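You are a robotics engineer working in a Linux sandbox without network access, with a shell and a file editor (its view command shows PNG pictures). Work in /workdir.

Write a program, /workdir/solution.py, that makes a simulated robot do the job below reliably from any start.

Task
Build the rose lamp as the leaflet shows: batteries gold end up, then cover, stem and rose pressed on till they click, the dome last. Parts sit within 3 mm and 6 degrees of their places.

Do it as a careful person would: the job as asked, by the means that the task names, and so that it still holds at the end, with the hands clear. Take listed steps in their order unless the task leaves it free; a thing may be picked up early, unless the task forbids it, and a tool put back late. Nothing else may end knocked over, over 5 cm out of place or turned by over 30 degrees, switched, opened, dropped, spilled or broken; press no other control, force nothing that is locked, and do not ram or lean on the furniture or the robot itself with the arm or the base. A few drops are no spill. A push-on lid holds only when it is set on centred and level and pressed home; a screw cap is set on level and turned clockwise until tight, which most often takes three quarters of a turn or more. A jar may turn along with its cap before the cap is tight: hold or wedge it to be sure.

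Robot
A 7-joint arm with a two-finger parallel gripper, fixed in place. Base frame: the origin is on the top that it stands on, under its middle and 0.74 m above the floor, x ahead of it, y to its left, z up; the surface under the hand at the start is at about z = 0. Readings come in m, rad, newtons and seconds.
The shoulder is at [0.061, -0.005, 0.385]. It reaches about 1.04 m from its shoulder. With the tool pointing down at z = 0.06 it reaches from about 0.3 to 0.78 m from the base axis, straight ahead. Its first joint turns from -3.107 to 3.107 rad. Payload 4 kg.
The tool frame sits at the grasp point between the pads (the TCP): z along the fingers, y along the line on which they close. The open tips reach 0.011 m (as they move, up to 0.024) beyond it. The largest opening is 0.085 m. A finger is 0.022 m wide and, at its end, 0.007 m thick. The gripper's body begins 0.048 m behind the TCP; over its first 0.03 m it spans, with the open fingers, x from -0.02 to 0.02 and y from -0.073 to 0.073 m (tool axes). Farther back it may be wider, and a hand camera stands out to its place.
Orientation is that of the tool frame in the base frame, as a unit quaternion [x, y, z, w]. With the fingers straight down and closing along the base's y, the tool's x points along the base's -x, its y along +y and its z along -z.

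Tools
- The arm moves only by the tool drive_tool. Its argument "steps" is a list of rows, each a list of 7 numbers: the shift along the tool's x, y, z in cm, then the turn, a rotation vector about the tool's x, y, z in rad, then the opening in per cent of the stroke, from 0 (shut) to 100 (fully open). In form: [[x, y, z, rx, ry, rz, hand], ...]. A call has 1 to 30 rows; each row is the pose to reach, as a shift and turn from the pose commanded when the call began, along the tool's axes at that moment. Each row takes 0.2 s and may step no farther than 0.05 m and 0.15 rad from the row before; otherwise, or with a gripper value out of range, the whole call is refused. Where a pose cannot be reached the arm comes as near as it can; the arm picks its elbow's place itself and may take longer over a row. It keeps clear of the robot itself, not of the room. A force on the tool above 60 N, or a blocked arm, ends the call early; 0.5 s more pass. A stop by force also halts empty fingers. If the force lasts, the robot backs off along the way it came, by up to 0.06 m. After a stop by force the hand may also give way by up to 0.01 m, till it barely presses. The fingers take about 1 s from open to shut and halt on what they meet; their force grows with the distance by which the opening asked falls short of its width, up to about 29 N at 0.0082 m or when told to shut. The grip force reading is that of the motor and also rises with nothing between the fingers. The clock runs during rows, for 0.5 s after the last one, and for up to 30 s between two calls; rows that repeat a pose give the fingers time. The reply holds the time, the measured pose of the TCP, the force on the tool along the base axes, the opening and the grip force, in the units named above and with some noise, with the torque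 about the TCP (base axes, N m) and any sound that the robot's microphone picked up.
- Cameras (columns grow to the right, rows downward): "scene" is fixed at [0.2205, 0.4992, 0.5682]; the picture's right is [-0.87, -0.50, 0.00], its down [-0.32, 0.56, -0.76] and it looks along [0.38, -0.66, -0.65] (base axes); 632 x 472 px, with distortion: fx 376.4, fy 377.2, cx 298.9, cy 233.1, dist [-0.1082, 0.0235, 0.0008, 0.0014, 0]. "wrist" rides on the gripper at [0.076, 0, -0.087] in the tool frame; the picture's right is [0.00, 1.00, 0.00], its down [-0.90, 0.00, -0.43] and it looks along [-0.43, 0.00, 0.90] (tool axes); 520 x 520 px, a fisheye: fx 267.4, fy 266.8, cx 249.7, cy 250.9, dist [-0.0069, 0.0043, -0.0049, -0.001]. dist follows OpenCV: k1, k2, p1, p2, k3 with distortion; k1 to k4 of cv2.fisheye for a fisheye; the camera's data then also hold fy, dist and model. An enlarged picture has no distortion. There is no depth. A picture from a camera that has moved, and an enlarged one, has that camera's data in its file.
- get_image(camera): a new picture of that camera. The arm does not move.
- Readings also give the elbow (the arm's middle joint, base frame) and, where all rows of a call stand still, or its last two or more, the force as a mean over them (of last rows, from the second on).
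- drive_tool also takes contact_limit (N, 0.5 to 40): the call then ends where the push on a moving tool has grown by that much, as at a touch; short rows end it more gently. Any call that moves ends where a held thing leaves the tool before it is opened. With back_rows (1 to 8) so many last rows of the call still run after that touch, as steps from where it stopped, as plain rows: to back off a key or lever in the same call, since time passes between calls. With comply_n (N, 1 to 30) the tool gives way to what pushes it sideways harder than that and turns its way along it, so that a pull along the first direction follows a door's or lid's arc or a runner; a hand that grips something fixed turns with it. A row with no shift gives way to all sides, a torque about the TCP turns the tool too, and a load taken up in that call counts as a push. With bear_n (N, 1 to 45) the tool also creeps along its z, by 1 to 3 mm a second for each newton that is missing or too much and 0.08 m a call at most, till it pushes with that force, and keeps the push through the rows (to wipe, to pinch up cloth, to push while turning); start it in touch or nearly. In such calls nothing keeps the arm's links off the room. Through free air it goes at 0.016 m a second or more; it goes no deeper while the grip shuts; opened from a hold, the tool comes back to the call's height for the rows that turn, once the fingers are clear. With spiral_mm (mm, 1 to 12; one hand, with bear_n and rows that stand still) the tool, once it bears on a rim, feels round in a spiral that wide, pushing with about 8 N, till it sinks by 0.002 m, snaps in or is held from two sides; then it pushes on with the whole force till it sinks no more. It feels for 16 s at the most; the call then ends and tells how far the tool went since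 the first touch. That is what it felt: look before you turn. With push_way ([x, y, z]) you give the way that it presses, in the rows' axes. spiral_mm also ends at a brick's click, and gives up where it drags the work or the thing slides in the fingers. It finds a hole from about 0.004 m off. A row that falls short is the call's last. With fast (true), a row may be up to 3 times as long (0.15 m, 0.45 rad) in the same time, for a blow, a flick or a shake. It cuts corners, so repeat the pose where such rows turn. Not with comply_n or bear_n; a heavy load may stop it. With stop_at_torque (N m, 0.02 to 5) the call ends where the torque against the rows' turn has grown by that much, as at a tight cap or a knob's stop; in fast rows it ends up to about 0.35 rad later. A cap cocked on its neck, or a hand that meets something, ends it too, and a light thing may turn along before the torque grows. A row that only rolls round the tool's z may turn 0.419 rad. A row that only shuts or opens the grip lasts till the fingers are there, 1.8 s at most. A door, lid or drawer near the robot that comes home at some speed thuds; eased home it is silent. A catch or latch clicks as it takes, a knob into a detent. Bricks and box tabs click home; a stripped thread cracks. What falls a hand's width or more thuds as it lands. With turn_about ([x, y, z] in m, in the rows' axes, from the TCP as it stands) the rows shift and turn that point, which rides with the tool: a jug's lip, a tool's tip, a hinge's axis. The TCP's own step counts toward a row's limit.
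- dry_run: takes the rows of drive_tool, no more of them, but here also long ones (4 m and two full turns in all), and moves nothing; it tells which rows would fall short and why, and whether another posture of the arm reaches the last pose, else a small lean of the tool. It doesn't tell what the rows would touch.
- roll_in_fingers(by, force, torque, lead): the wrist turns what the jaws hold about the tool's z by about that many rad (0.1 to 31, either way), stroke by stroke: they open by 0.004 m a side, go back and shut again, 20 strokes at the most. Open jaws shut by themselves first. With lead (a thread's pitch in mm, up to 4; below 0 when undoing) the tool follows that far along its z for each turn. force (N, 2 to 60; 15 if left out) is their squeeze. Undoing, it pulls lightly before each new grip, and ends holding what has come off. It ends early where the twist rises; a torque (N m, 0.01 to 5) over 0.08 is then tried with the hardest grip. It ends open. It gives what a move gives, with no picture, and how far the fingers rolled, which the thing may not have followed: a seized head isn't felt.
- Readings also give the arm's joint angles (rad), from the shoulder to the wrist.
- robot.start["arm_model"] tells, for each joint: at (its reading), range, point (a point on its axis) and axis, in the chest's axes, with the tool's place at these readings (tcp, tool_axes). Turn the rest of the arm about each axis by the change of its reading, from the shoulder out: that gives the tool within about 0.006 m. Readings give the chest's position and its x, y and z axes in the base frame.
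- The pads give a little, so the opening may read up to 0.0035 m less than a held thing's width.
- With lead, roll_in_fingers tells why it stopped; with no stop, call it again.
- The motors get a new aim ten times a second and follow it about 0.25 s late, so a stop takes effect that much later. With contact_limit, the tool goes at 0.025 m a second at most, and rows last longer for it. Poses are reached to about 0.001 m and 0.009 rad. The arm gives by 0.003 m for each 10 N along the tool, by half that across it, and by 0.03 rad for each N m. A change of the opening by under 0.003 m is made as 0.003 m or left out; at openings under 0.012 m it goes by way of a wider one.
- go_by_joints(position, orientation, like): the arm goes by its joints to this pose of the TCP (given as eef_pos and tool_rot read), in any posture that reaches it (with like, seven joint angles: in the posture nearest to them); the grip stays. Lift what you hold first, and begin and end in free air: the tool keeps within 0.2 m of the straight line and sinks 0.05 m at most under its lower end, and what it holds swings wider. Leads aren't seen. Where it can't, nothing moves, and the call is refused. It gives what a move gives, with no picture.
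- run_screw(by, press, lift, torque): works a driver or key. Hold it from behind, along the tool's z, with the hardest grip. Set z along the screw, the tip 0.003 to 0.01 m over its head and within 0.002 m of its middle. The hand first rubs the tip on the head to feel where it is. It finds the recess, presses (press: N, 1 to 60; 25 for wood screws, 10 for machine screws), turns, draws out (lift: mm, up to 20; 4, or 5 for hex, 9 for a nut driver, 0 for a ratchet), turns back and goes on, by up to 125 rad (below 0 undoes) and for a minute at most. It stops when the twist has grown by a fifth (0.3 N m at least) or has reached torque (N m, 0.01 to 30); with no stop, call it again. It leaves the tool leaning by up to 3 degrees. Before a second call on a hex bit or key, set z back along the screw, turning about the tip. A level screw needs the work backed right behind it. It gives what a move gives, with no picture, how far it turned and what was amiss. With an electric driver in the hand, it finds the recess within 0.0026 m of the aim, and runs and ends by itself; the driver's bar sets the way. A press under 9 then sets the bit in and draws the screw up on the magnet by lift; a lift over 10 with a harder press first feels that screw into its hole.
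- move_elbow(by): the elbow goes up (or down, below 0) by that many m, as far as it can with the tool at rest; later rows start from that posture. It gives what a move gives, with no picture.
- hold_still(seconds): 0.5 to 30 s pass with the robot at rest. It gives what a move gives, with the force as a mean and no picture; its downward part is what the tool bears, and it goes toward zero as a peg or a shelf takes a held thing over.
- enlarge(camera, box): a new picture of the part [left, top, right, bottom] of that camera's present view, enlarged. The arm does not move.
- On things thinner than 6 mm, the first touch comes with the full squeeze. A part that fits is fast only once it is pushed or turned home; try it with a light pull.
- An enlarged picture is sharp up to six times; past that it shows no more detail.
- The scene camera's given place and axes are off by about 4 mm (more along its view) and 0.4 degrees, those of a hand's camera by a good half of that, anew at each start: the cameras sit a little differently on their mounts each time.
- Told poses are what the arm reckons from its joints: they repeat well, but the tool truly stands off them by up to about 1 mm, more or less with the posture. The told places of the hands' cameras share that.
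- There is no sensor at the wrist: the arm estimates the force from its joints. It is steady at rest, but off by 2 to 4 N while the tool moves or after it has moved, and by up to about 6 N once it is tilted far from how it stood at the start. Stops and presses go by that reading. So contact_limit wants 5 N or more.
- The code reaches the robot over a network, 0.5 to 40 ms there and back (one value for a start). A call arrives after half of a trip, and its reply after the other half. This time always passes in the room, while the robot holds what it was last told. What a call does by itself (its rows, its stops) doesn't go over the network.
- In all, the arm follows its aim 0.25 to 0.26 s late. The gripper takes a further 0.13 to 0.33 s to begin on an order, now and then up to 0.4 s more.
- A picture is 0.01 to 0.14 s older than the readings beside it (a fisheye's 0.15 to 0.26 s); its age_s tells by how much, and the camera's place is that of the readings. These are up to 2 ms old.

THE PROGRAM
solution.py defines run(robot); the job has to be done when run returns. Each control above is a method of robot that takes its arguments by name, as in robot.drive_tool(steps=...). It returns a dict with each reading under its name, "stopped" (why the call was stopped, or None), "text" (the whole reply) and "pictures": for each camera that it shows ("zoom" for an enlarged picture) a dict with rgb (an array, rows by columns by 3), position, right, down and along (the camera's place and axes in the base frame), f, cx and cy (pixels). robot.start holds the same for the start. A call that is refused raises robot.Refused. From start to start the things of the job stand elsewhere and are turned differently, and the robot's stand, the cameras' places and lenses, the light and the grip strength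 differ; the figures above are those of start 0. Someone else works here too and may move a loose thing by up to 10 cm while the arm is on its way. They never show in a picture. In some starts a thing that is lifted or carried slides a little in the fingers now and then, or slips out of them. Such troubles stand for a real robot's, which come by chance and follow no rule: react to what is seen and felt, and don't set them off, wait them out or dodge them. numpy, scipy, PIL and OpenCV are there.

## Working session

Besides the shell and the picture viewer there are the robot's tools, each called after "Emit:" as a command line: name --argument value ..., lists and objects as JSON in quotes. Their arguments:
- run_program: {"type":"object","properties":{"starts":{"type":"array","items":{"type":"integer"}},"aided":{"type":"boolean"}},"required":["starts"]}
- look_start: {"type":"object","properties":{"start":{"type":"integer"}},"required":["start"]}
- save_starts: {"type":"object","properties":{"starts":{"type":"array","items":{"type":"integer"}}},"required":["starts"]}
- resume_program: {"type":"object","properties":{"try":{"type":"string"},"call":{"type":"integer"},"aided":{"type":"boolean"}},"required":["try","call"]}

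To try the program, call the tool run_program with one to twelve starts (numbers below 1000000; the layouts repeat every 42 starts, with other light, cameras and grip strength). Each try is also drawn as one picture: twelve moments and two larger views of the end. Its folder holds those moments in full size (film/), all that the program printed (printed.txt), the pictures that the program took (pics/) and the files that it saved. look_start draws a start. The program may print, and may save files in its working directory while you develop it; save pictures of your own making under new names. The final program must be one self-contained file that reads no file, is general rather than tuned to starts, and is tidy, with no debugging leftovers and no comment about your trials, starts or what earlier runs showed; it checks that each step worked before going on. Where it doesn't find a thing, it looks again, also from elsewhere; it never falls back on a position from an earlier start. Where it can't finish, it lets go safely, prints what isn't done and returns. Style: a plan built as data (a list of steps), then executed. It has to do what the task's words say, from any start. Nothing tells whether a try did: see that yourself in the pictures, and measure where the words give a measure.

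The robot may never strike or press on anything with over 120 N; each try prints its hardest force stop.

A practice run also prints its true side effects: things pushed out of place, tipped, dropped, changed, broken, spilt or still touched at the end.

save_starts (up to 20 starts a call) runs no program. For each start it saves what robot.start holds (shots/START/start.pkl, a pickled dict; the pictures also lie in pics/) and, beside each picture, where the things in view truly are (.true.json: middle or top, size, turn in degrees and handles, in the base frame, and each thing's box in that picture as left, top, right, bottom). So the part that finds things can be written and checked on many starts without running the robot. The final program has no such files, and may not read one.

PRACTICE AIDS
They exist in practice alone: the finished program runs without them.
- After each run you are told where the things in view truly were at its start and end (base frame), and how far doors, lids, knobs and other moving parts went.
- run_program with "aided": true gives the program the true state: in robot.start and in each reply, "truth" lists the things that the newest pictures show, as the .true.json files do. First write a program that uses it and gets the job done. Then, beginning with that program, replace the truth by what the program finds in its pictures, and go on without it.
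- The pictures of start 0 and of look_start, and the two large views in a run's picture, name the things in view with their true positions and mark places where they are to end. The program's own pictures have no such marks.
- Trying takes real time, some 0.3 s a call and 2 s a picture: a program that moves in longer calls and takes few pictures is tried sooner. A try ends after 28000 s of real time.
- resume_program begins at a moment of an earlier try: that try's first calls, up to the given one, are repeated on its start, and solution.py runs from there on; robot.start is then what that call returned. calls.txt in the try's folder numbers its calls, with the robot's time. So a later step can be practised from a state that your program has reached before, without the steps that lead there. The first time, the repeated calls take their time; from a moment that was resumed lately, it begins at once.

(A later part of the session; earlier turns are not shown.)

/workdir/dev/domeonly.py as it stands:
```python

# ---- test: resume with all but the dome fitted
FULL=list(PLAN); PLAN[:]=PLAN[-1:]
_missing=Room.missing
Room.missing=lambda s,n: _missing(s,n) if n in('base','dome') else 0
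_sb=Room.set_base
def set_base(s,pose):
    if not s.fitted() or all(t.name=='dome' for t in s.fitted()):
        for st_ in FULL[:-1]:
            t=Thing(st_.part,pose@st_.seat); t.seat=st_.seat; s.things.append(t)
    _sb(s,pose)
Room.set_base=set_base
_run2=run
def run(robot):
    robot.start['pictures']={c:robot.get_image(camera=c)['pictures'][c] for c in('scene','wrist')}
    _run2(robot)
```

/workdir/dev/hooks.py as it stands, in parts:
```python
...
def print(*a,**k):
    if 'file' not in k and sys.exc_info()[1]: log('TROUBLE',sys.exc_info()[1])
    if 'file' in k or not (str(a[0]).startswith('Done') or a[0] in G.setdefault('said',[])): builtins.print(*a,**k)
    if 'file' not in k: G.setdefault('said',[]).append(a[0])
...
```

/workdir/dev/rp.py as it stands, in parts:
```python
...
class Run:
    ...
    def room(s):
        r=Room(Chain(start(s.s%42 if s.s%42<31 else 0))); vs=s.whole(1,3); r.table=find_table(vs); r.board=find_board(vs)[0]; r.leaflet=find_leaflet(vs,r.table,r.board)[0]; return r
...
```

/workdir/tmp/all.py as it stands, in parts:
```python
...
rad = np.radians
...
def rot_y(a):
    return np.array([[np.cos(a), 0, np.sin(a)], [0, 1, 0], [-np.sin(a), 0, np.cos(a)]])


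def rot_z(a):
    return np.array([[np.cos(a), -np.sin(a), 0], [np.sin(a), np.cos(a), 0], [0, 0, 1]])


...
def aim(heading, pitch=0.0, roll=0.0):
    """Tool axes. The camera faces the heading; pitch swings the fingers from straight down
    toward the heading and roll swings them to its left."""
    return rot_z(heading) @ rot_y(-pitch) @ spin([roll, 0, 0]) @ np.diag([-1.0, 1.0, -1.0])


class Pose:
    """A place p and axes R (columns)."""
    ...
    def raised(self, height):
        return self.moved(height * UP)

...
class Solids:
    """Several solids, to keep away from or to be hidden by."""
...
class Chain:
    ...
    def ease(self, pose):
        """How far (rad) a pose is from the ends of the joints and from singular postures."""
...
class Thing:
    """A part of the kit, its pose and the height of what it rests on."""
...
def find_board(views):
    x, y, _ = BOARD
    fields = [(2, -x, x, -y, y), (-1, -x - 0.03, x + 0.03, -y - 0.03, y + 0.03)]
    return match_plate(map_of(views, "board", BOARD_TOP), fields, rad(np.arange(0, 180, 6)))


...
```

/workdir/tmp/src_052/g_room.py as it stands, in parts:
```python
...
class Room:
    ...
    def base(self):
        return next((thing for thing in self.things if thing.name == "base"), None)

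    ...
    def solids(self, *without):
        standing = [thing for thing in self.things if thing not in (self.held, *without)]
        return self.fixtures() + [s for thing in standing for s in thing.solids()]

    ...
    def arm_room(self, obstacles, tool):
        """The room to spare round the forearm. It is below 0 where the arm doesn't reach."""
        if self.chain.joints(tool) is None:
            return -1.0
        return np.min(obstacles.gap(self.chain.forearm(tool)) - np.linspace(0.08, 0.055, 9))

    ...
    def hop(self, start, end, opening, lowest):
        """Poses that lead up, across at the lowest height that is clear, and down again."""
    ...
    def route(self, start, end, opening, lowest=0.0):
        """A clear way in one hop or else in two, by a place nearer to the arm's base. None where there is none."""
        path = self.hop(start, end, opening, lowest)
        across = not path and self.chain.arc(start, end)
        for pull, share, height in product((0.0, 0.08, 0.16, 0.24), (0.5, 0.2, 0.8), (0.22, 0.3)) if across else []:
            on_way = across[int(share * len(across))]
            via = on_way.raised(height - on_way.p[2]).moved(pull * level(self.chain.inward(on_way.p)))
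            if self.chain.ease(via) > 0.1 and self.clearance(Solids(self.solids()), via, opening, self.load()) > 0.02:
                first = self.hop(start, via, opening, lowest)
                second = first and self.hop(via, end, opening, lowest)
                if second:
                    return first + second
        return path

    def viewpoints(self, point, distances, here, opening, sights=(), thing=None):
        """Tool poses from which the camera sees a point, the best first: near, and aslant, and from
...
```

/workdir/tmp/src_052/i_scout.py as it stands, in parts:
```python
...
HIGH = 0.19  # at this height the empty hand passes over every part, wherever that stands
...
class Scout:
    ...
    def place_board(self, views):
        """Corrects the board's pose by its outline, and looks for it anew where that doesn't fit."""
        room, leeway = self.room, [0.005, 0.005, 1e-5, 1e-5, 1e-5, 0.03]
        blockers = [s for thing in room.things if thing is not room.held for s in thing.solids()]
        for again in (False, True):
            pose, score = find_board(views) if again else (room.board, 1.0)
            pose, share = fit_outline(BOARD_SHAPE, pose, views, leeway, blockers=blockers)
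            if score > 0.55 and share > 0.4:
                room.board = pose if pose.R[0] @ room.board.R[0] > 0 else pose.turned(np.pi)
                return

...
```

```bash
cd /workdir; for s in 353 352 351 347 346 345 344 343 342 337 339 340; do echo "== $s"; sed -n '/DROPPED/,$p' runs/056_start$s/log.txt | grep -E "DROPPED|drag|measure dome|TROUBLE|pick dome|put down|hold share|seated|found.*dome\[" | grep -v "dropped" | cut -c1-165 | head -24; done
```

```text
== 353
[70 p14 136/243s] DROPPED [-308.6  349.9   64.9] [63.5 68.1 36.5]
[153 p42 240/384s] TROUBLE no dome is to be found
[238 p70 345/513s] TROUBLE no dome is to be found
[319 p98 440/625s] TROUBLE no dome is to be found
[319 p98 440/625s] TROUBLE searched in vain for: dome
== 352
[92 p14 155/250s] DROPPED [278.6 333.7  80.8] [ 88.4 -44.1  15.3]
[125 p22 201/316s]   measure dome True floor 0.0 share 0.62 err[-1.   0.5 -0. ] tilt 90/90 yaw -25/-115.0 
[125 p22 201/316s]   found 6 ['dome[337 296  52]'] missing []
[133 p24 214/343s]   measure dome True floor 0.0 share 0.52 err[-0.8  0.7 -0. ] tilt 90/90 yaw -25/-115.0 
[133 p24 214/419s]   drag dome [326.8 301.5  92.8] [   0.    0. -100.] [50.  0.  0.] axis [ 90.5 -42.5  -0. ]
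[145 p24 270/436s]   dragged [ 0.2 -0.7 55.1]
[167 p30 300/487s]   measure dome True floor 0.0 share 0.50 err[-0.6  0.5 -0. ] tilt 90/90 yaw -25/-115.0 
[167 p30 300/488s]   pick dome w20 c0.5 lean 40 roll -0 ease 0.73 op 36 to [370. 500.   0.]
[203 p31 348/514s]   put down c0.8 lean 50 roll 0 ease 0.70 op 36 [370. 500.   0.] [0. 0. 1.]
[206 p32 350/549s]    hold share 0.69 best 0.78 moved [ 2.1 -1.3  0.4] rot [0.2 0.7 0.3] err[-1.1  0.   0.4] tilt 0/1 yaw 135/-20.0
[230 p37 396/595s]   measure dome True floor 0.0 share 0.54 err[-1.   0.8 -0.5] tilt 0/0 yaw -0/-20.0 
[230 p37 396/596s]   pick dome w20 c0.0 lean 0 roll 0 ease 0.80 op 36 to [423.2 159.2  27. ]
[244 p39 416/627s]    hold share 0.57 best 0.57 moved [-0.1 -0.4  0.7] rot [ 0.1 -0.1  0. ] err[-1.4 -0.3 -0.3] tilt 0/0 yaw 3/-17.0
[249 p41 426/659s]    hold share 0.57 best 0.57 moved [-0.4  0.3 -0.3] rot [-0. -0. -0.] err[-1.2 -0.4 -0.8] tilt 0/0 yaw 3/-17.0
[259 p43 451/691s]    hold share 0.52 best 0.52 moved [-0.6 -0.3  0.3] rot [ 0.  -0.2  0. ] err[-0.8 -0.1 -0.7] tilt 0/0 yaw 3/-17.0
[281 p47 484/725s]   seated 0.7 0.0 0.1 shares 0.39 0.64 err[-1.   0.4 -0.5] tilt 0/0 yaw -0/-17.0
== 351
[208 p54 405/599s] DROPPED [285.  330.8  63.3] [-49.6  78.2  37.7]
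[246 p65 467/671s]   measure dome True floor 0.0 share 0.61 err[-1.  -0.4 -1.5] tilt 88/90 yaw 121/32.0 
[246 p65 467/671s]   found 7 ['dome[237 404  51]'] missing []
[254 p67 480/686s]   measure dome True floor 0.0 share 0.52 err[-1.  -0.5 -1.5] tilt 88/90 yaw 120/32.0 
[254 p67 480/732s]   drag dome [242.8 393.6  91. ] [   0.    0. -100.] [ 57.4 138.6   0. ] axis [-50.4  86.3   2.9]
[264 p67 531/747s]   dragged [-0.9 -0.4 55.8]
[289 p74 571/774s]   measure dome True floor 0.0 share 0.56 err[-0.3 -0.9 -0. ] tilt 90/90 yaw 120/31.0 
[297 p76 584/783s]   measure dome True floor 0.0 share 0.54 err[-0.4 -0.6  0. ] tilt 90/90 yaw 121/31.0 
[297 p76 584/783s]   pick dome w20 c0.3 lean 20 roll -0 ease 0.26 op 36 to [340. 440.   0.]
[311 p77 615/795s]   put down c1.5 lean 70 roll 0 ease 0.77 op 36 [340. 440.   0.] [0. 0. 1.]
[314 p78 618/806s]    hold share 0.36 best 0.45 moved [ 0.1 -0.1  1.8] rot [-0.  -0.2  0.1] err[ 0.1  0.2 -1.6] tilt 0/1 yaw 120/86.0
[351 p85 686/844s]   measure dome True floor 0.0 share 0.57 err[ 0.1 -0.  -0.5] tilt 0/0 yaw -0/86.0 
[351 p85 686/844s]   pick dome w20 c0.0 lean 10 roll -0 ease 0.93 op 36 to [409.8 171.4  27. ]
[362 p87 707/860s]    hold share 0.53 best 0.53 moved [ 0.1 -0.1  0.2] rot [ 0.1 -0.3 -0. ] err[ 0.8  0.3 -0.1] tilt 1/1 yaw -13/73.0
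[367 p89 718/874s]    hold share 0.53 best 0.53 moved [-1.   0.4 -0.4] rot [-0.1 -0.   0. ] err[ 0.1 -0.2 -0.1] tilt 0/1 yaw -13/73.0
[374 p91 739/890s]    hold share 0.50 best 0.50 moved [-0.4  0.   0.4] rot [ 0.  0. -0.] err[-0.4 -0.5  0.1] tilt 0/1 yaw -13/73.0
[390 p95 767/910s]   seated 1.3 0.2 0.4 shares 0.44 0.66 err[ 1.2  0.5 -0.3] tilt 0/0 yaw 0/73.0
== 347
[140 p29 258/372s] DROPPED [165.9 372.6  69. ] [ 49.6 -82.4  27.5]
[176 p39 314/475s]   measure dome True floor 0.0 share 0.62 err[-0.2  0.1 -0. ] tilt 90/90 yaw -63/27.0 
[176 p39 314/475s]   found 6 ['dome[242 326  52]'] missing ['battery']
[221 p52 388/570s]   measure dome True floor 0.0 share 0.62 err[-0.1  0.2 -0. ] tilt 90/90 yaw -63/27.0 
[221 p52 388/624s]   drag dome [236.7 336.4  92.8] [   0.    0. -100.] [-46.2  19.1   0. ] axis [ 45.  -89.3   0. ]
[231 p52 435/638s]   dragged [ 0.3 -0.1 56.8]
[250 p58 465/683s]   measure dome True floor 0.0 share 0.64 err[-0.9 -0.1 -0. ] tilt 90/90 yaw -63/27.0 
[250 p58 465/684s]   pick dome w20 c1.2 lean 60 roll -0 ease 0.30 op 36 to [340. 440.   0.]
[276 p59 509/707s]   put down c0.3 lean 30 roll 0 ease 0.90 op 36 [340. 440.   0.] [0. 0. 1.]
[279 p60 511/733s]    hold share 0.02 best 0.52 moved [-47.4   1.3  27.1] rot [ -0.4 -22.1   0.1] err[-6.1  3.2 -9.4] tilt 22/21 yaw 150/-98.0
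[312 p67 570/782s]   measure dome True floor 0.0 share 0.61 err[-1.  -0.2 -0.5] tilt 0/0 yaw -0/-96.0 
[312 p67 570/782s]   pick dome w20 c0.0 lean 10 roll 0 ease 0.93 op 36 to [276.9 111.5  27. ]
[323 p69 591/802s]    hold share 0.47 best 0.47 moved [-0.8 -0.1  1.2] rot [ 0.  -0.5 -0. ] err[-1.6 -0.  -0.9] tilt 1/0 yaw -7/-103.0
[328 p71 602/815s]    hold share 0.48 best 0.48 moved [-0.3  0.3 -0.7] rot [-0.1 -0.2  0. ] err[-0.4 -0.1 -0.7] tilt 0/0 yaw -7/-103.0
[338 p73 624/833s]    hold share 0.50 best 0.50 moved [-0.6 -0.1  0.4] rot [ 0.1 -0.2  0. ] err[-1.2 -0.3 -0.6] tilt 0/1 yaw -7/-103.0
[353 p77 648/854s]   seated 0.1 -0.4 0.4 shares 0.60 0.63 err[-0.5  0.5 -0.9] tilt 0/0 yaw -0/-103.0
== 346
[86 p16 173/278s] DROPPED [296.5 166.9  74.8] [ 33.6 -87.1  35.8]
[128 p27 240/363s]   measure dome True floor 0.0 share 0.57 err[ 0.1 -0.3 -0. ] tilt 90/90 yaw -63/27.0 
[128 p27 240/363s]   found 7 ['dome[310  66  52]'] missing []
[136 p29 254/390s]   measure dome True floor 0.0 share 0.47 err[ 0.1 -0.7 -0. ] tilt 90/90 yaw -63/27.0 
[136 p29 254/452s]   drag dome [312.2  79.3  92. ] [-17.8  -8.9 -98. ] [-19.1  46.2   0. ] axis [ 44.8 -89.4   0. ]
[144 p29 295/465s]   dragged [-0.2  0.2 56.4]
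[172 p36 342/522s]   measure dome True floor 0.0 share 0.55 err[ 1.  -1.8 -0. ] tilt 90/90 yaw -63/26.0 
[172 p36 342/524s]   pick dome w20 c0.8 lean 50 roll 0 ease 0.61 op 36 to [760. 140.   0.]
[185 p37 370/542s]   put down c0.5 lean 40 roll -0 ease 0.75 op 36 [760. 140.   0.] [0. 0. 1.]
[188 p38 373/577s]    hold share 0.50 best 0.55 moved [0.5 0.2 2.8] rot [-0.   0.7 -0. ] err[ 1.  -0.8 -0.1] tilt 1/1 yaw -45/33.0
[211 p43 418/624s]   measure dome True floor 0.0 share 0.45 err[-0.2 -0.6 -0.5] tilt 0/0 yaw 0/34.0 
[229 p47 447/657s]   measure dome True floor 0.0 share 0.45 err[-0.3 -0.5 -0.5] tilt 0/0 yaw 0/34.0 
[229 p47 447/658s]   pick dome w20 c0.1 lean 10 roll -0 ease 0.66 op 36 to [378.3 -44.3  27. ]
[243 p49 474/702s]    hold share 0.48 best 0.48 moved [-1.1  0.7  0.7] rot [-0.2 -0.3 -0. ] err[-0.3 -0.1 -0.7] tilt 0/1 yaw -154/-120.0
[248 p51 485/734s]    hold share 0.48 best 0.48 moved [ 0.1 -0.6  0.6] rot [0.1 0.  0. ] err[ 0.3 -0.5 -1. ] tilt 0/0 yaw -155/-121.0
[255 p53 505/761s]    hold share 0.36 best 0.36 moved [ 0.2 -0.5 -0.4] rot [0.3 0.2 0. ] err[-0.  -0.3 -1. ] tilt 1/0 yaw -155/-120.0
[274 p57 538/785s]   seated 0.8 -0.6 0.3 shares 0.47 0.59 err[-0.4 -0.5 -1.1] tilt 0/0 yaw -0/-121.0
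== 345
[83 p14 150/222s] DROPPED [ 435.  -217.4   58.1] [22.3 84.1 49.3]
[128 p25 213/292s]   measure dome True floor 0.0 share 0.46 err[-1.   0.9 -0. ] tilt 90/90 yaw 70/160.0 
[128 p25 213/292s]   found 7 ['dome[ 444 -125   52]'] missing []
[138 p27 229/315s]   measure dome True floor 0.0 share 0.48 err[-1.   0.9  0. ] tilt 90/90 yaw 70/160.0 
[138 p27 229/416s]   drag dome [ 440.1 -135.9   92.8] [   0.    0. -100.] [-35.4 -35.4   0. ] axis [34.5 93.9 -0. ]
[150 p27 287/434s]   dragged [-0.  -0.3 55.8]
[172 p33 321/484s]   measure dome True floor 0.0 share 0.49 err[-0.3  1.2 -0. ] tilt 90/90 yaw 70/160.0 
[172 p33 321/486s]   pick dome w20 c0.8 lean 50 roll -0 ease 0.84 op 36 to [400. 380.   0.]
[186 p34 349/500s]   put down c0.5 lean 40 roll 0 ease 0.65 op 36 [400. 380.   0.] [0. 0. 1.]
[189 p35 352/528s]    hold share 0.16 best 0.40 moved [-1.5  0.2 -0.4] rot [-0.  -0.4 -0. ] err[ 8.  -9.3 -0.4] tilt 1/11 yaw 135/146.0
[221 p42 407/603s]   measure dome True floor 0.0 share 0.55 err[-0.1  0.1 -0.5] tilt 0/0 yaw -0/144.0 
[233 p46 430/640s]   measure dome True floor 0.0 share 0.54 err[-0.   0.4 -0.5] tilt 0/0 yaw 0/144.0 
[233 p46 430/641s]   pick dome w20 c0.0 lean 10 roll -0 ease 0.91 op 36 to [484.7 123.8  27. ]
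[247 p48 451/675s]    hold share 0.51 best 0.51 moved [-1.  -1.3 -0.1] rot [ 0.4 -0.2 -0.1] err[-0.8 -0.2 -0.3] tilt 1/0 yaw -35/109.0
[252 p50 462/706s]    hold share 0.51 best 0.51 moved [ 0.  -0.1 -0.1] rot [-0.  0. -0.] err[-0.9 -0.2 -0.3] tilt 0/0 yaw -35/109.0
[262 p52 486/740s]    hold share 0.44 best 0.44 moved [0.1 0.9 0.7] rot [-0.1  0.   0. ] err[-0.6 -0.4 -1.3] tilt 0/0 yaw -35/109.0
[282 p56 517/767s]   seated 1.1 -0.4 0.5 shares 0.47 0.63 err[ 0.3  0.5 -0.9] tilt 0/0 yaw 0/109.0
== 344
[104 p23 206/312s] DROPPED [342.4 -21.3  63.9] [-13.2  90.8  39.8]
[136 p32 252/381s]   measure dome True floor 0.0 share 0.57 err[-0.8  0.1 -0. ] tilt 90/90 yaw 89/179.0 
[136 p32 252/381s]   found 7 ['dome[316  61  52]'] missing []
[144 p34 265/408s]   measure dome True floor 0.0 share 0.56 err[-0.6 -0.2 -0. ] tilt 90/90 yaw 89/179.0 
[144 p34 265/470s]   drag dome [324.3  49.1  92. ] [-19.9   0.4 -98. ] [138.6  57.4   0. ] axis [  2.1 100.    0. ]
[152 p34 311/482s]   dragged [-0.8  0.1 55.9]
[169 p39 336/519s]   measure dome True floor 0.0 share 0.50 err[-0.8 -0.2 -0. ] tilt 90/90 yaw 89/179.0 
[169 p39 336/521s]   pick dome w20 c0.5 lean 40 roll -0 ease 0.85 op 36 to [430. 560.   0.]
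[183 p40 364/538s]   put down c0.8 lean 50 roll -0 ease 0.87 op 36 [430. 560.   0.] [0. 0. 1.]
[186 p41 366/570s]    hold share 0.59 best 0.71 moved [-1.   0.7 -1.6] rot [-0.1 -0.5 -0.1] err[ 1.2 -1.7  2.8] tilt 0/3 yaw 120/148.0
[216 p48 421/630s]   measure dome True floor 0.0 share 0.57 err[ 0.1 -0.1 -0.5] tilt 0/0 yaw -0/147.0 
[216 p48 421/630s]   pick dome w20 c0.1 lean 10 roll -0 ease 0.81 op 36 to [275.  232.9  27. ]
[230 p50 445/666s]    hold share 0.54 best 0.54 moved [-0.9 -0.  -0.4] rot [ 0.2 -0.3 -0. ] err[-0.4  0.   0.1] tilt 0/0 yaw -151/-3.0
[235 p52 456/698s]    hold share 0.55 best 0.56 moved [-0.1 -0.5  0.4] rot [ 0.1  0.  -0. ] err[-0.3 -0.2 -0.4] tilt 0/0 yaw -151/-4.0
[245 p54 480/732s]    hold share 0.43 best 0.43 moved [0.1 0.4 0.4] rot [-0.1 -0.   0. ] err[-0.5 -0.1 -0.4] tilt 0/1 yaw -151/-4.0
[265 p58 512/760s]   seated 0.6 0.1 0.7 shares 0.57 0.63 err[-0.3 -0.3 -0.4] tilt 1/0 yaw -0/-4.0
== 343
[72 p14 140/240s] DROPPED [513.9  44.7  63.6] [-44.5  81.2  37.9]
[124 p28 224/351s]   measure dome True floor 0.0 share 0.45 err[-0.8  0.4 -0. ] tilt 90/90 yaw 112/22.0 
[124 p28 224/351s]   found 6 ['dome[480 122  52]', 'battery[232 670  25]'] missing []
[132 p30 238/379s]   measure dome True floor 0.0 share 0.44 err[-1.   0.4 -0. ] tilt 90/90 yaw 112/22.0 
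[132 p30 238/472s]   drag dome [484.3 111.7  92.8] [   0.    0. -100.] [ 92.4 -38.3   0. ] axis [-37.1  92.8  -0. ]
[143 p30 298/488s]   dragged [-0.3  0.4 75.5]
[143 p30 298/613s] TROUBLE list index out of range
== 342
[110 p18 201/282s] DROPPED [ 302.8 -146.9   68.5] [80.2 52.4 28.6]
[154 p27 255/349s]   measure dome True floor 0.0 share 0.58 err[-0.4  0.  -0. ] tilt 90/90 yaw 32/-59.0 
[154 p27 255/349s]   found 7 ['dome[ 361 -103   52]'] missing []
[170 p29 274/377s]   measure dome True floor 0.0 share 0.50 err[-0.5  0.2 -0. ] tilt 90/90 yaw 32/-59.0 
[170 p29 274/485s]   drag dome [ 358.  -104.4   94.2] [-16.9 -10.4 -98. ] [ 38.3 -92.4   0. ] axis [85.1 52.5 -0. ]
[182 p29 334/501s]   dragged [-0.4  0.9 54.8]
[220 p39 402/588s]   measure dome True floor 0.0 share 0.53 err[ 0.3 -0.8 -0. ] tilt 90/90 yaw 32/-58.0 
[220 p39 402/591s]   pick dome w20 c0.6 lean 40 roll 0 ease 0.30 op 36 to [ 490. -220.    0.]
[257 p40 457/625s]   put down c0.8 lean 50 roll -0 ease 0.85 op 36 [ 490. -220.    0.] [0. 0. 1.]
[260 p41 460/648s]    hold share 0.22 best 0.26 moved [-0.5  1.3  0.5] rot [-0.3 -0.3  0.4] err[-1.   1.1 -0.9] tilt 0/1 yaw -105/-139.0
[289 p47 509/698s]   measure dome True floor 0.0 share 0.45 err[-0.5 -0.9 -0.5] tilt 0/0 yaw 0/-139.0 
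[297 p49 523/718s]   measure dome True floor 0.0 share 0.47 err[ 0.  -0.6 -0.5] tilt 0/0 yaw -0/-139.0 
[297 p49 523/720s]   pick dome w20 c0.2 lean 20 roll -0 ease 0.44 op 36 to [382.9 168.5  27. ]
[309 p51 547/750s]    hold share 0.46 best 0.46 moved [-0.5 -0.2  0.7] rot [ 0.2 -0.5 -0.1] err[-0.4 -0.9 -0.5] tilt 1/0 yaw -61/161.0
[314 p53 557/767s]    hold share 0.50 best 0.50 moved [-0.3 -0.3 -0.9] rot [ 0.1 -0.1 -0. ] err[-0.7 -0.3  0.2] tilt 0/0 yaw -60/161.0
[324 p55 580/787s]    hold share 0.40 best 0.41 moved [-0.3  0.   1. ] rot [ 0.1 -0.1 -0. ] err[-0.7 -1.3 -0.9] tilt 0/1 yaw -61/161.0
[344 p59 611/811s]   seated 1.2 -0.7 0.4 shares 0.38 0.58 err[-0.4 -0.8 -1.2] tilt 0/0 yaw 0/161.0
== 337
[89 p16 175/273s] DROPPED [492.4 550.3  69.1] [-90.6   4.1  42.2]
[119 p25 217/347s]   measure dome False floor 0.0 share 0.09 err[129.6 -19.8  -0. ] tilt 90/90 yaw 136/88.0 
[155 p36 276/450s]   measure dome True floor 0.0 share 0.39 err[ 1.  -0.5  0. ] tilt 90/90 yaw 177/88.0 
[155 p36 276/450s]   found 15 ['dome[392 524  52]'] missing []
[172 p40 309/490s]   measure dome True floor 0.0 share 0.46 err[-0.4 -0.8 -0. ] tilt 90/90 yaw 177/88.0 
[172 p40 309/549s]   drag dome [402.1 522.7  92.8] [   0.    0. -100.] [-184.8  -76.5    0. ] axis [-99.9   5.1  -0. ]
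[180 p40 354/562s]   dragged [ 0.1 -0.  54.3]
[200 p46 383/605s]   measure dome True floor 0.0 share 0.51 err[ 0.9 -0.1 -0. ] tilt 90/90 yaw 178/87.0 
[200 p46 383/606s]   pick dome w20 c0.3 lean 20 roll -0 ease 0.26 op 36 to [340. 440.   0.]
[213 p47 408/623s]   put down c1.5 lean 70 roll -0 ease 0.78 op 36 [340. 440.   0.] [0. 0. 1.]
[218 p48 419/656s]    hold share 0.45 best 0.45 moved [0.2 0.7 2. ] rot [-0.1 -0.1  0.2] err[-0.1  1.4 -2.4] tilt 0/0 yaw 120/-29.0
[243 p53 465/698s]   measure dome True floor 0.0 share 0.52 err[ 0.1  0.3 -0.5] tilt 0/0 yaw -0/-29.0 
[251 p55 478/720s]   measure dome True floor 0.0 share 0.52 err[ 0.2  0.1 -0.5] tilt 0/0 yaw -0/-29.0 
[251 p55 478/721s]   pick dome w20 c0.0 lean 10 roll -0 ease 0.93 op 36 to [342.5 183.2  27. ]
[265 p57 499/749s]    hold share 0.49 best 0.49 moved [-0.7  0.2  0.1] rot [-0.  -0.4 -0. ] err[ 0.4 -0.5  0.1] tilt 0/0 yaw -9/-38.0
[270 p59 509/764s]    hold share 0.51 best 0.51 moved [-0.1  0.4  0.1] rot [-0.   0.1  0. ] err[ 0.6  0.1 -0.7] tilt 0/0 yaw -9/-38.0
[280 p61 532/782s]    hold share 0.43 best 0.43 moved [ 0.3 -0.6  1. ] rot [0.1 0.1 0. ] err[-0.2 -0.2 -0.3] tilt 0/0 yaw -9/-38.0
[300 p65 563/803s]   seated 1.5 -0.4 0.6 shares 0.44 0.63 err[ 0.8  0.2 -0.9] tilt 1/0 yaw -0/-37.0
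== 339
[65 p14 128/236s] DROPPED [ 388.1 -328.4   88.4] [-17.6  92.5  33.6]
[99 p23 177/292s]   measure dome True floor 0.0 share 0.42 err[-0.7 -0.4 -0.6] tilt 88/90 yaw 85/-4.0 
[99 p23 177/292s]   found 7 ['dome[ 317 -223   51]'] missing []
[107 p25 190/313s]   measure dome True floor 0.0 share 0.49 err[-0.5 -0.5 -0.6] tilt 88/90 yaw 86/-4.0 
[107 p25 190/394s]   drag dome [ 313.8 -269.8   90.5] [   0.    0. -100.] [ 35.4 -35.4   0. ] axis [ 7.8 99.6  3.8]
[117 p25 242/411s]   dragged [ 0.1 -0.1 57.7]
[138 p31 279/468s]   measure dome True floor 0.0 share 0.47 err[ 0.4 -0.1  0. ] tilt 90/90 yaw 85/-5.0 
[138 p31 279/470s]   pick dome w20 c0.9 lean 50 roll 0 ease 0.34 op 36 to [370. 410.   0.]
[154 p32 311/486s]   put down c0.5 lean 40 roll 0 ease 0.66 op 36 [370. 410.   0.] [0. 0. 1.]
[157 p33 313/509s]    hold share 0.15 best 0.56 moved [12.2 -0.7 19.5] rot [0.1 9.1 0.1] err[-1.5  0.2 -8.9] tilt 9/9 yaw 135/112.0
[188 p40 369/587s]   measure dome True floor 0.0 share 0.57 err[-0.5 -0.8 -0.5] tilt 0/0 yaw -0/112.0 
[188 p40 369/588s]   pick dome w20 c0.0 lean 10 roll -0 ease 0.92 op 36 to [463.3 154.6  27. ]
[202 p42 394/623s]    hold share 0.56 best 0.56 moved [-0.1  0.9  0.7] rot [-0.2 -0.3  0. ] err[-0.  -0.1 -0.6] tilt 1/1 yaw -40/73.0
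[207 p44 404/654s]    hold share 0.54 best 0.54 moved [-0.3  0.7 -0.6] rot [-0.1  0.   0. ] err[-0.5 -0.3  0.2] tilt 0/0 yaw -39/73.0
[217 p46 427/690s]    hold share 0.47 best 0.47 moved [-0.3 -0.5  0.5] rot [ 0. -0. -0.] err[-1.  -0.6 -0.8] tilt 0/0 yaw -39/73.0
[239 p50 461/727s]   seated 0.1 0.2 0.2 shares 0.51 0.73 err[ 0.5 -0.5 -0.3] tilt 0/0 yaw -0/73.0
== 340
[76 p14 146/234s] DROPPED [ 383.4 -381.9   67.7] [10.7 86.7 48.6]
[118 p25 207/318s]   measure dome True floor 0.0 share 0.35 err[-0.6  1.8  0.2] tilt 121/121 yaw 84/174.0 
[118 p25 207/318s]   found 7 ['dome[ 398 -237   53]'] missing []
[128 p27 226/343s]   measure dome True floor 0.0 share 0.45 err[-0.5 -0.8  0.2] tilt 121/121 yaw 84/174.0 
[128 p27 226/367s]   drag dome [ 397.4 -249.6   99.9] [   0.    0. -100.] [ -57.4 -138.6    0. ] axis [  9.5  85.2 -51.5]
[139 p27 269/383s]   dragged [ 0.2 -0.7 69.3]
[166 p35 310/459s]   measure dome True floor 0.0 share 0.53 err[-0.5  0.3 -0. ] tilt 90/90 yaw 81/171.0 
[176 p37 325/479s]   measure dome True floor 0.0 share 0.48 err[ 0.2  1.5 -0. ] tilt 90/90 yaw 81/171.0 
[176 p37 325/480s]   pick dome w20 c0.9 lean 50 roll 0 ease 0.38 op 36 to [  40. -490.    0.]
[192 p38 362/499s]   put down c0.5 lean 40 roll -0 ease 0.59 op 36 [  40. -490.    0.] [0. 0. 1.]
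[197 p39 366/528s]    hold share 0.22 best 0.50 moved [ 0.7 -1.  13.1] rot [0.2 3.3 0.2] err[-1.8 -0.3 -8.7] tilt 4/3 yaw -165/-63.0
[240 p47 451/615s]   measure dome True floor 0.0 share 0.52 err[ 0.1 -0.7 -0.5] tilt 0/0 yaw 0/-64.0 
[240 p47 451/616s]   pick dome w20 c0.1 lean 10 roll -0 ease 0.34 op 36 to [ 347.5 -142.7   27. ]
[256 p49 484/653s]    hold share 0.55 best 0.55 moved [0.4 1.7 0.2] rot [-0.3 -0.   0.1] err[-0.9  0.1 -0.4] tilt 0/0 yaw -73/-137.0
[261 p51 494/686s]    hold share 0.54 best 0.54 moved [-0.2 -0.7 -0.2] rot [ 0.1 -0.  -0. ] err[-1.   0.1  0.4] tilt 0/0 yaw -73/-137.0
[271 p53 518/719s]    hold share 0.48 best 0.49 moved [-0.5 -0.   0.3] rot [ 0.  -0.1  0. ] err[-1.   0.2 -0.7] tilt 0/1 yaw -73/-137.0
[291 p57 550/751s]   seated 0.4 -0.2 0.7 shares 0.42 0.61 err[-0.1 -0.7 -0.7] tilt 1/0 yaw 0/-137.0
```

```bash
cd /workdir/dev; cat > t343.py <<'E'
from rp import *
R=Run('056_start343'); room=R.room()
room.things=[Thing('base',Pose([0.216,0.285,0]))]
Rm=rot_z(rad(112))@rot_y(np.pi/2); room.things.append(Thing('dome',Pose(np.array([0.573,0.084,0.052])-Rm[:,2]*0.0715,Rm)))
for turn in (0,np.pi):
    here=Pose([0.5764,0.0738,0.1683],aim(rad(112)+turn)); print('ease',room.chain.ease(here),'room',room.arm_room(Solids(room.solids()),here),room.arm_room(Solids(room.solids()),here.raised(0.022)))
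    tool=next(room.viewpoints(room.board.p,(0.22,0.27,0.32),here,0.085)); t=time.time(); p=room.route(here,tool,0.085,HIGH)
    print(p and len(p),time.time()-t, p and min(x.p[2] for x in p))
E
python3 t343.py; cd ..; python3 - <<'E'
p='src/g_room.py'; s=open(p).read()
old='''                first = self.hop(start, via, opening, lowest)
'''
new='''                first = self.hop(start, via, opening, lowest) or self.hop(start, via, opening, 0.0)  # under the shelf
'''
assert old in s; open(p,'w').write(s.replace(old,new))
p='src/i_scout.py'; s=open(p).read()
old='''        for again in (False, True):
            pose, score = find_board(views) if again'''
new='''        for again in (False, True) if views else ():
            pose, score = find_board(views) if again'''
assert old in s; open(p,'w').write(s.replace(old,new))
E
cd dev; python3 t343.py
```

```text
ease 0.6799326858553374 room 0.008741350173950196 0.006418771743774421
None 1.4048552513122559 None
ease 0.6799326858553374 room 0.008741350173950196 0.006418771743774421
None 1.4856607913970947 None
ease 0.6799326858553374 room 0.008741350173950196 0.006418771743774421
19 0.8586490154266357 0.17404444444444445
ease 0.6799326858553374 room 0.008741350173950196 0.006418771743774421
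19 0.7631216049194336 0.17404444444444445
```

```bash
cd /workdir; python3 - <<'E'
p='src/g_room.py'; s=open(p).read()
s=s.replace('''self.hop(start, via, opening, 0.0)  # under the shelf
''','''self.hop(start, via, opening, 0.0)
''')
old='''        """A clear way in one hop or else in two, by a place nearer to the arm's base. None where there is none."""
'''
new='''        """A clear way in one hop or else in two, by a place nearer to the arm's base. None where there is none.
        To get out from under the shelf, the first of two hops may stay below the lowest height."""
'''
assert old in s; open(p,'w').write(s.replace(old,new))
E
./build.sh dev/hooks.py dev/domeonly.py
```

```text
(no output)
```

Emit:
resume_program --try "053_start353" --call 815 --aided true

```text
start 353: the program ran to its end; ended at 3537 s after 1752 calls; force stops 0; side effects: none; picture: runs/057_start353/film.png
truly, at the start (base frame, m): lamp base middle [0.237, 0.337, 0.02], turned 71.0 degrees; battery middle [-0.075, 0.579, 0.025], turned 114.0 degrees; battery middle [0.066, 0.558, 0.025], turned 118.0 degrees; battery middle [0.337, 0.687, 0.025], turned 158.0 degrees; leaf pick middle [0.25, 0.605, 0.042], turned -90.0 degrees; leaf pick middle [0.25, 0.545, 0.042], turned -90.0 degrees; lamp dome middle [0.263, 0.13, 0.072], turned -120.0 degrees; battery cover middle [0.32, 0.5, 0.037], turned -90.0 degrees; light stem middle [0.293, 0.683, 0.006], turned 84.0 degrees; lamp rose middle [0.201, 0.663, 0.02], turned -107.0 degrees; rose lamp leaflet middle [0.484, 0.46, 0.133], turned -89.0 degrees; lamp parts board middle [0.22, 0.545, 0.009], turned -90.0 degrees
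truly, at the end (base frame, m): lamp base middle [0.237, 0.337, 0.02], turned 71.0 degrees; leaf pick middle [0.25, 0.374, 0.058], turned 71.0 degrees; leaf pick middle [0.225, 0.301, 0.058], turned 70.0 degrees; lamp dome middle [-0.198, 0.38, 0.072], turned 51.0 degrees; battery cover middle [0.237, 0.337, 0.053], turned -51.0 degrees; lamp rose middle [0.238, 0.337, 0.115], turned -109.0 degrees; lamp parts board middle [0.22, 0.545, 0.009], turned -90.0 degrees
set the dome over it all: a part is no longer where it was
Stopped: it failed too often. Not done: set the dome over it all.
```

```bash
cd /workdir; grep -E "drag|measure dome|TROUBLE|pick dome|put down|hold share|seated|found.*dome\[|thud|blocked" runs/057_start353/log.txt | cut -c1-175
```

```text
[59 p13 1400/65s]   measure dome False floor 0.0 share 0.11 err[-143.   125.6   19.5] tilt 0/90 yaw -0/-73.0 
[105 p23 1459/106s]   measure dome True floor 0.0 share 0.45 err[-0.8  0.3 -0. ] tilt 90/90 yaw 17/-73.0 
[105 p23 1459/106s]   found 14 ['dome[390 172  52]'] missing []
[119 p25 1476/118s]   measure dome True floor 0.0 share 0.47 err[-0.6  0.6 -0. ] tilt 90/90 yaw 17/-73.0 
[119 p25 1476/122s]   drag dome [377.  177.1  92. ] [  5.7 -19.  -98. ] [-100.    0.    0.] axis [95.7 28.9 -0. ]
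[127 p25 1511/132s]   dragged [-0.3  0.  56.5]
[139 p29 1529/146s]   measure dome True floor 0.0 share 0.52 err[-0.7  0.3 -0. ] tilt 90/90 yaw 17/-73.0 
[139 p29 1529/146s]   pick dome w20 c1.1 lean 15 roll -15 ease 0.28 op 36 to [-200.  380.    0.]
[166 p30 1571/162s]   put down c2.5 lean 90 roll -0 ease 0.49 op 36 [-200.  380.    0.] [0. 0. 1.]
[169 p31 1573/176s]    hold share 0.60 best 0.60 moved [ 0.4 -0.5  4.2] rot [-0.  -1.1 -0.1] err[-1.5 -0.2 -1.5] tilt 1/1 yaw -165/51.0
[185 p33 1612/192s]   measure dome False floor 0.0 share 0.57 err[-2.   0.  -0.5] tilt 0/0 yaw 0/51.0 
[272 p60 1716/258s]   found 16 ['dome[-196  384   72]'] missing []
[272 p60 1716/258s]   measure dome False floor 0.0 share 0.57 err[ 2.4  4.4 -0.5] tilt 0/0 yaw 0/51.0 
[272 p60 1716/258s] TROUBLE a part is no longer where it was
[361 p89 1822/327s]   found 16 ['dome[-198  382   72]'] missing []
[361 p89 1822/328s]   measure dome False floor 0.0 share 0.62 err[-0.4  1.7 -0.5] tilt 0/0 yaw 0/51.0 
[361 p89 1822/328s] TROUBLE a part is no longer where it was
[449 p118 1926/397s]   found 16 ['dome[-198  384   72]'] missing []
[449 p118 1926/397s]   measure dome False floor 0.0 share 0.60 err[-0.3  3.7 -0.5] tilt 0/0 yaw 0/51.0 
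[449 p118 1926/397s] TROUBLE a part is no longer where it was
[534 p147 2028/464s]   found 16 ['dome[-195  385   72]'] missing []
[534 p147 2028/465s]   measure dome False floor 0.0 share 0.61 err[ 2.8  4.8 -0.5] tilt 0/0 yaw 0/51.0 
[534 p147 2028/465s] TROUBLE a part is no longer where it was
[621 p176 2132/529s]   found 16 ['dome[-198  381   72]'] missing []
[621 p176 2132/529s]   measure dome False floor 0.0 share 0.61 err[ 0.5  1.4 -0.5] tilt 0/0 yaw 0/51.0 
[621 p176 2132/529s] TROUBLE a part is no longer where it was
[712 p205 2242/598s]   found 16 ['dome[-198  383   72]'] missing []
[712 p205 2242/598s]   measure dome False floor 0.0 share 0.60 err[-0.4  2.7 -0.5] tilt 0/0 yaw 0/51.0 
[712 p205 2242/598s] TROUBLE a part is no longer where it was
[799 p234 2350/670s]   found 16 ['dome[-199  381   72]'] missing []
[799 p234 2350/671s]   measure dome False floor 0.0 share 0.61 err[-0.7  1.3 -0.5] tilt 0/0 yaw 0/51.0 
[799 p234 2350/671s] TROUBLE a part is no longer where it was
[887 p263 2457/751s]   found 16 ['dome[-197  386   72]'] missing []
[887 p263 2457/751s]   measure dome False floor 0.0 share 0.61 err[ 1.4  5.7 -0.5] tilt 0/0 yaw 0/51.0 
[887 p263 2457/751s] TROUBLE a part is no longer where it was
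[972 p292 2562/829s]   found 16 ['dome[-198  382   72]'] missing []
[972 p292 2562/829s]   measure dome False floor 0.0 share 0.60 err[ 0.3  2.4 -0.5] tilt 0/0 yaw 0/51.0 
[972 p292 2562/829s] TROUBLE a part is no longer where it was
[1057 p321 2668/903s]   found 16 ['dome[-197  383   72]'] missing []
[1057 p321 2668/903s]   measure dome False floor 0.0 share 0.62 err[ 1.5  2.6 -0.5] tilt 0/0 yaw 0/51.0 
[1057 p321 2668/903s] TROUBLE a part is no longer where it was
[1144 p350 2776/979s]   found 16 ['dome[-199  383   72]'] missing []
[1144 p350 2776/980s]   measure dome False floor 0.0 share 0.62 err[-1.3  2.6 -0.5] tilt 0/0 yaw 0/51.0 
[1144 p350 2776/980s] TROUBLE a part is no longer where it was
[1229 p379 2884/1059s]   found 16 ['dome[-199  382   72]'] missing []
[1229 p379 2884/1060s]   measure dome False floor 0.0 share 0.60 err[-1.3  1.8 -0.5] tilt 0/0 yaw 0/51.0 
[1229 p379 2884/1060s] TROUBLE a part is no longer where it was
[1314 p408 2991/1131s]   found 16 ['dome[-198  383   72]'] missing []
[1314 p408 2991/1131s]   measure dome False floor 0.0 share 0.61 err[ 0.2  3.4 -0.5] tilt 0/0 yaw 0/51.0 
[1314 p408 2991/1131s] TROUBLE a part is no longer where it was
[1399 p437 3096/1201s]   found 16 ['dome[-198  384   72]'] missing []
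[1399 p437 3096/1202s]   measure dome False floor 0.0 share 0.63 err[ 0.2  3.6 -0.5] tilt 0/0 yaw 0/51.0 
[1399 p437 3096/1202s] TROUBLE a part is no longer where it was
[1489 p466 3205/1277s]   found 16 ['dome[-197  384   72]'] missing []
[1489 p466 3205/1278s]   measure dome False floor 0.0 share 0.59 err[ 1.2  3.6 -0.5] tilt 0/0 yaw 0/51.0 
[1489 p466 3205/1278s] TROUBLE a part is no longer where it was
[1578 p495 3317/1356s]   found 16 ['dome[-199  381   72]'] missing []
[1578 p495 3317/1357s]   measure dome False floor 0.0 share 0.62 err[-0.8  1.3 -0.5] tilt 0/0 yaw 0/51.0 
[1578 p495 3317/1357s] TROUBLE a part is no longer where it was
[1663 p524 3424/1426s]   found 16 ['dome[-197  384   72]'] missing []
[1663 p524 3424/1426s]   measure dome False floor 0.0 share 0.58 err[ 0.5  3.6 -0.5] tilt 0/0 yaw 0/51.0 
[1663 p524 3424/1426s] TROUBLE a part is no longer where it was
[1749 p553 3531/1505s]   found 16 ['dome[-197  383   72]'] missing []
[1749 p553 3531/1506s]   measure dome False floor 0.0 share 0.59 err[ 1.3  3.4 -0.5] tilt 0/0 yaw 0/51.0 
[1749 p553 3531/1506s] TROUBLE a part is no longer where it was
[1749 p553 3531/1506s] TROUBLE it failed too often
```

View /workdir/runs/057_start353/film.png

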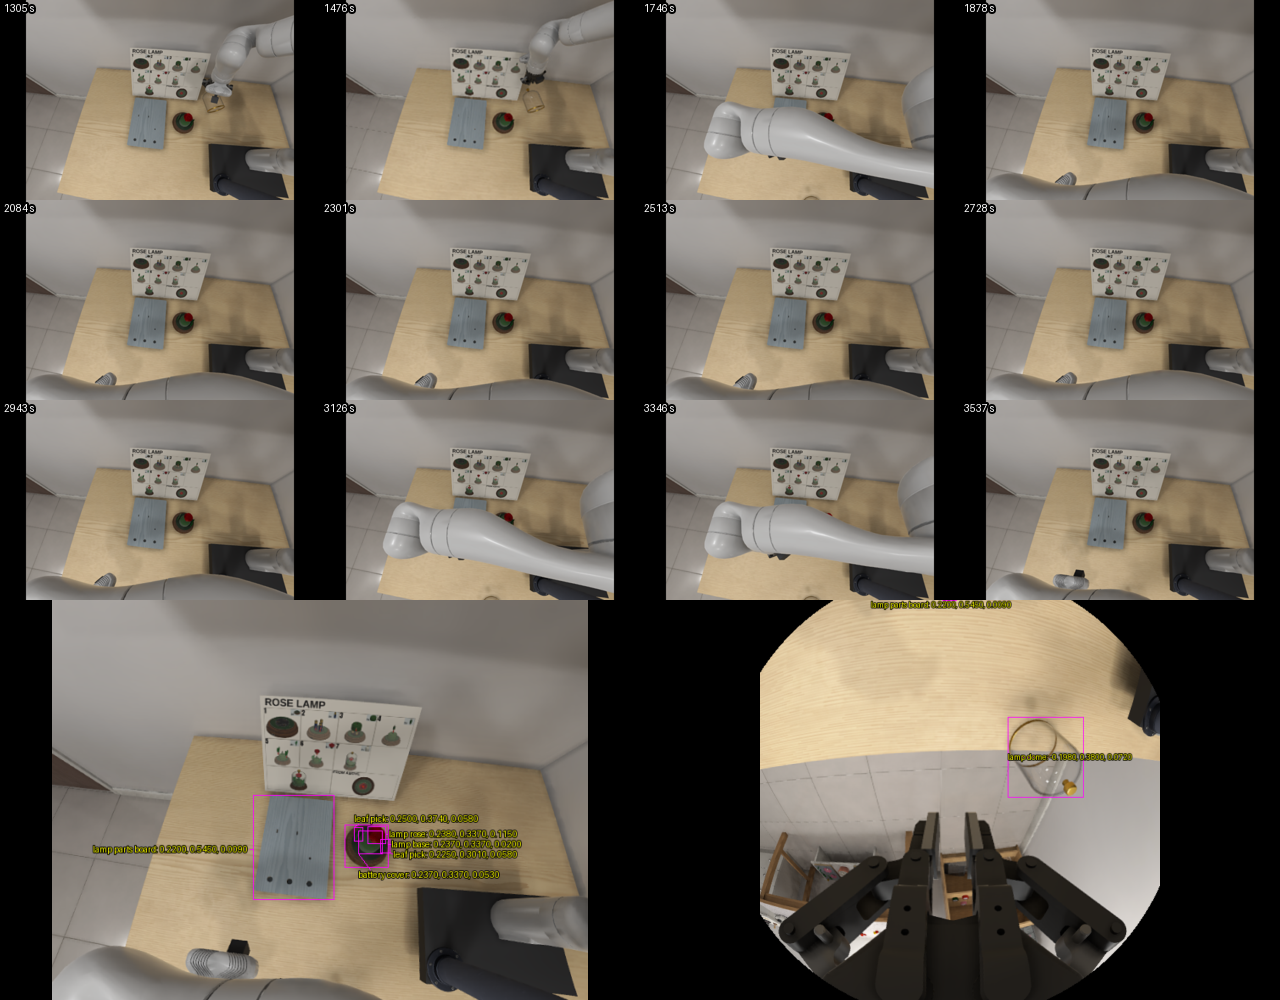

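```bash
cd /workdir; ls runs/057_start353 runs/057_start353/film; ls runs/057_start353/pics | grep -v png | head -5; sed -n 1,32p runs/057_start353/log.txt | cut -c1-200; tail -2 runs/057_start353/log.txt; cat runs/057_start353/pics/1003_wrist.json | head -c 600
```

```text
runs/057_start353:
calls.txt
film
film.png
fits.pkl
log.txt
pics
printed.txt
side.pkl
solution.py

runs/057_start353/film:
00_1305s.png
01_1476s.png
02_1746s.png
03_1878s.png
04_2084s.png
05_2301s.png
06_2513s.png
07_2728s.png
08_2943s.png
09_3126s.png
10_3346s.png
11_3537s.png
1008_wrist.json
1011_wrist.json
1014_zoom.json
1017_zoom.json
1033_zoom.json
[0 p0 0/2s] STEP set the dome over it all
[11 p3 1321/11s]   board 3 share 0.96 moved [-0.8  1.4 -0. ] rot [-0.   0.  -0.2]
[11 p3 1321/11s] fixtures [219.2 546.4  -0. ] 89.84176332231424 [ -81.  -166.1    0. ]
[51 p11 1379/55s]   measure base True floor 0.0 share 0.78 err[-0.2  0.3  0. ] tilt 0/0 yaw 72/71.0 [-0.4 -0.2  3.8  0.1  2.3  2.5]
[59 p13 1400/65s]   measure dome False floor 0.0 share 0.11 err[-143.   125.6   19.5] tilt 0/90 yaw -0/-73.0 
[59 p13 1400/65s]   found 7 ['base[237 337  20]', 'battery[220 343  31]', 'battery[240 320  31]', 'battery[250 349  31]', 'cover[237 337  53]', 'stem[237 337  82]', 'leaf[225 301  58]', 'leaf[249 373 
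[60 p14 1400/67s]   found 1 [] missing ['dome']
[105 p23 1459/106s]   measure dome True floor 0.0 share 0.45 err[-0.8  0.3 -0. ] tilt 90/90 yaw 17/-73.0 
[105 p23 1459/106s]   found 14 ['dome[390 172  52]'] missing []
[119 p25 1476/118s]   measure dome True floor 0.0 share 0.47 err[-0.6  0.6 -0. ] tilt 90/90 yaw 17/-73.0 
[119 p25 1476/122s]   drag dome [377.  177.1  92. ] [  5.7 -19.  -98. ] [-100.    0.    0.] axis [95.7 28.9 -0. ]
[123 p25 1499/127s]       drive_tool {'contact_limit': 5} p [376.9 176.9  90.4] F [0.0, -0.9, 3.7] op 85.1  touch 
[124 p25 1503/129s]       drive_tool {'bear_n': 6} p [377.2 177.1  90.2] F [0.1, -0.8, 5.9] op 85.6  
[125 p25 1509/131s]       drive_tool {'bear_n': 6} p [277.  176.5  89.9] F [2.5, -1.3, 5.1] op 85.6  
[127 p25 1511/132s]   dragged [-0.3  0.  56.5]
[133 p27 1520/137s]   board 2 share 0.63 moved [-0.4 -1.4 -0. ] rot [0.  0.  0.1]
[139 p29 1529/146s]   measure dome True floor 0.0 share 0.52 err[-0.7  0.3 -0. ] tilt 90/90 yaw 17/-73.0 
[139 p29 1529/146s]   pick dome w20 c1.1 lean 15 roll -15 ease 0.28 op 36 to [-200.  380.    0.]
[162 p30 1559/157s]   picked: last look share 0.43 moved [-0.3 -0.1 -0. ] rot [-0.  0.  0.] op 19.6 g 36.9
[166 p30 1571/162s]   put down c2.5 lean 90 roll -0 ease 0.49 op 36 [-200.  380.    0.] [0. 0. 1.]
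[169 p31 1573/176s]    hold share 0.60 best 0.60 moved [ 0.4 -0.5  4.2] rot [-0.  -1.1 -0.1] err[-1.5 -0.2 -1.5] tilt 1/1 yaw -165/51.0
[185 p33 1612/191s]   board 2 share 0.57 moved [-0.5 -0.5 -0. ] rot [ 0.  -0.   0.1]
[185 p33 1612/192s]   measure dome False floor 0.0 share 0.57 err[-2.   0.  -0.5] tilt 0/0 yaw 0/51.0 
[201 p37 1632/203s]   found 6 [] missing ['dome']
[202 p38 1632/204s]   found 1 [] missing ['dome']
[224 p45 1661/222s]   found 13 [] missing ['dome']
[225 p46 1661/224s]   found 1 [] missing ['dome']
[272 p60 1716/258s]   found 16 ['dome[-196  384   72]'] missing []
[272 p60 1716/258s]   measure dome False floor 0.0 share 0.57 err[ 2.4  4.4 -0.5] tilt 0/0 yaw 0/51.0 
[272 p60 1716/258s] TROUBLE a part is no longer where it was
[279 p62 1729/264s]   board 2 share 0.62 moved [ 0.5  0.5 -0. ] rot [ 0.   0.  -0.1]
[293 p66 1745/273s]   found 6 [] missing ['dome']
[1749 p553 3531/1506s] TROUBLE it failed too often
[1750 p553 3537/1507s] end stray 0.071 shelf 0.076cat: runs/057_start353/pics/1003_wrist.json: No such file or directory
```

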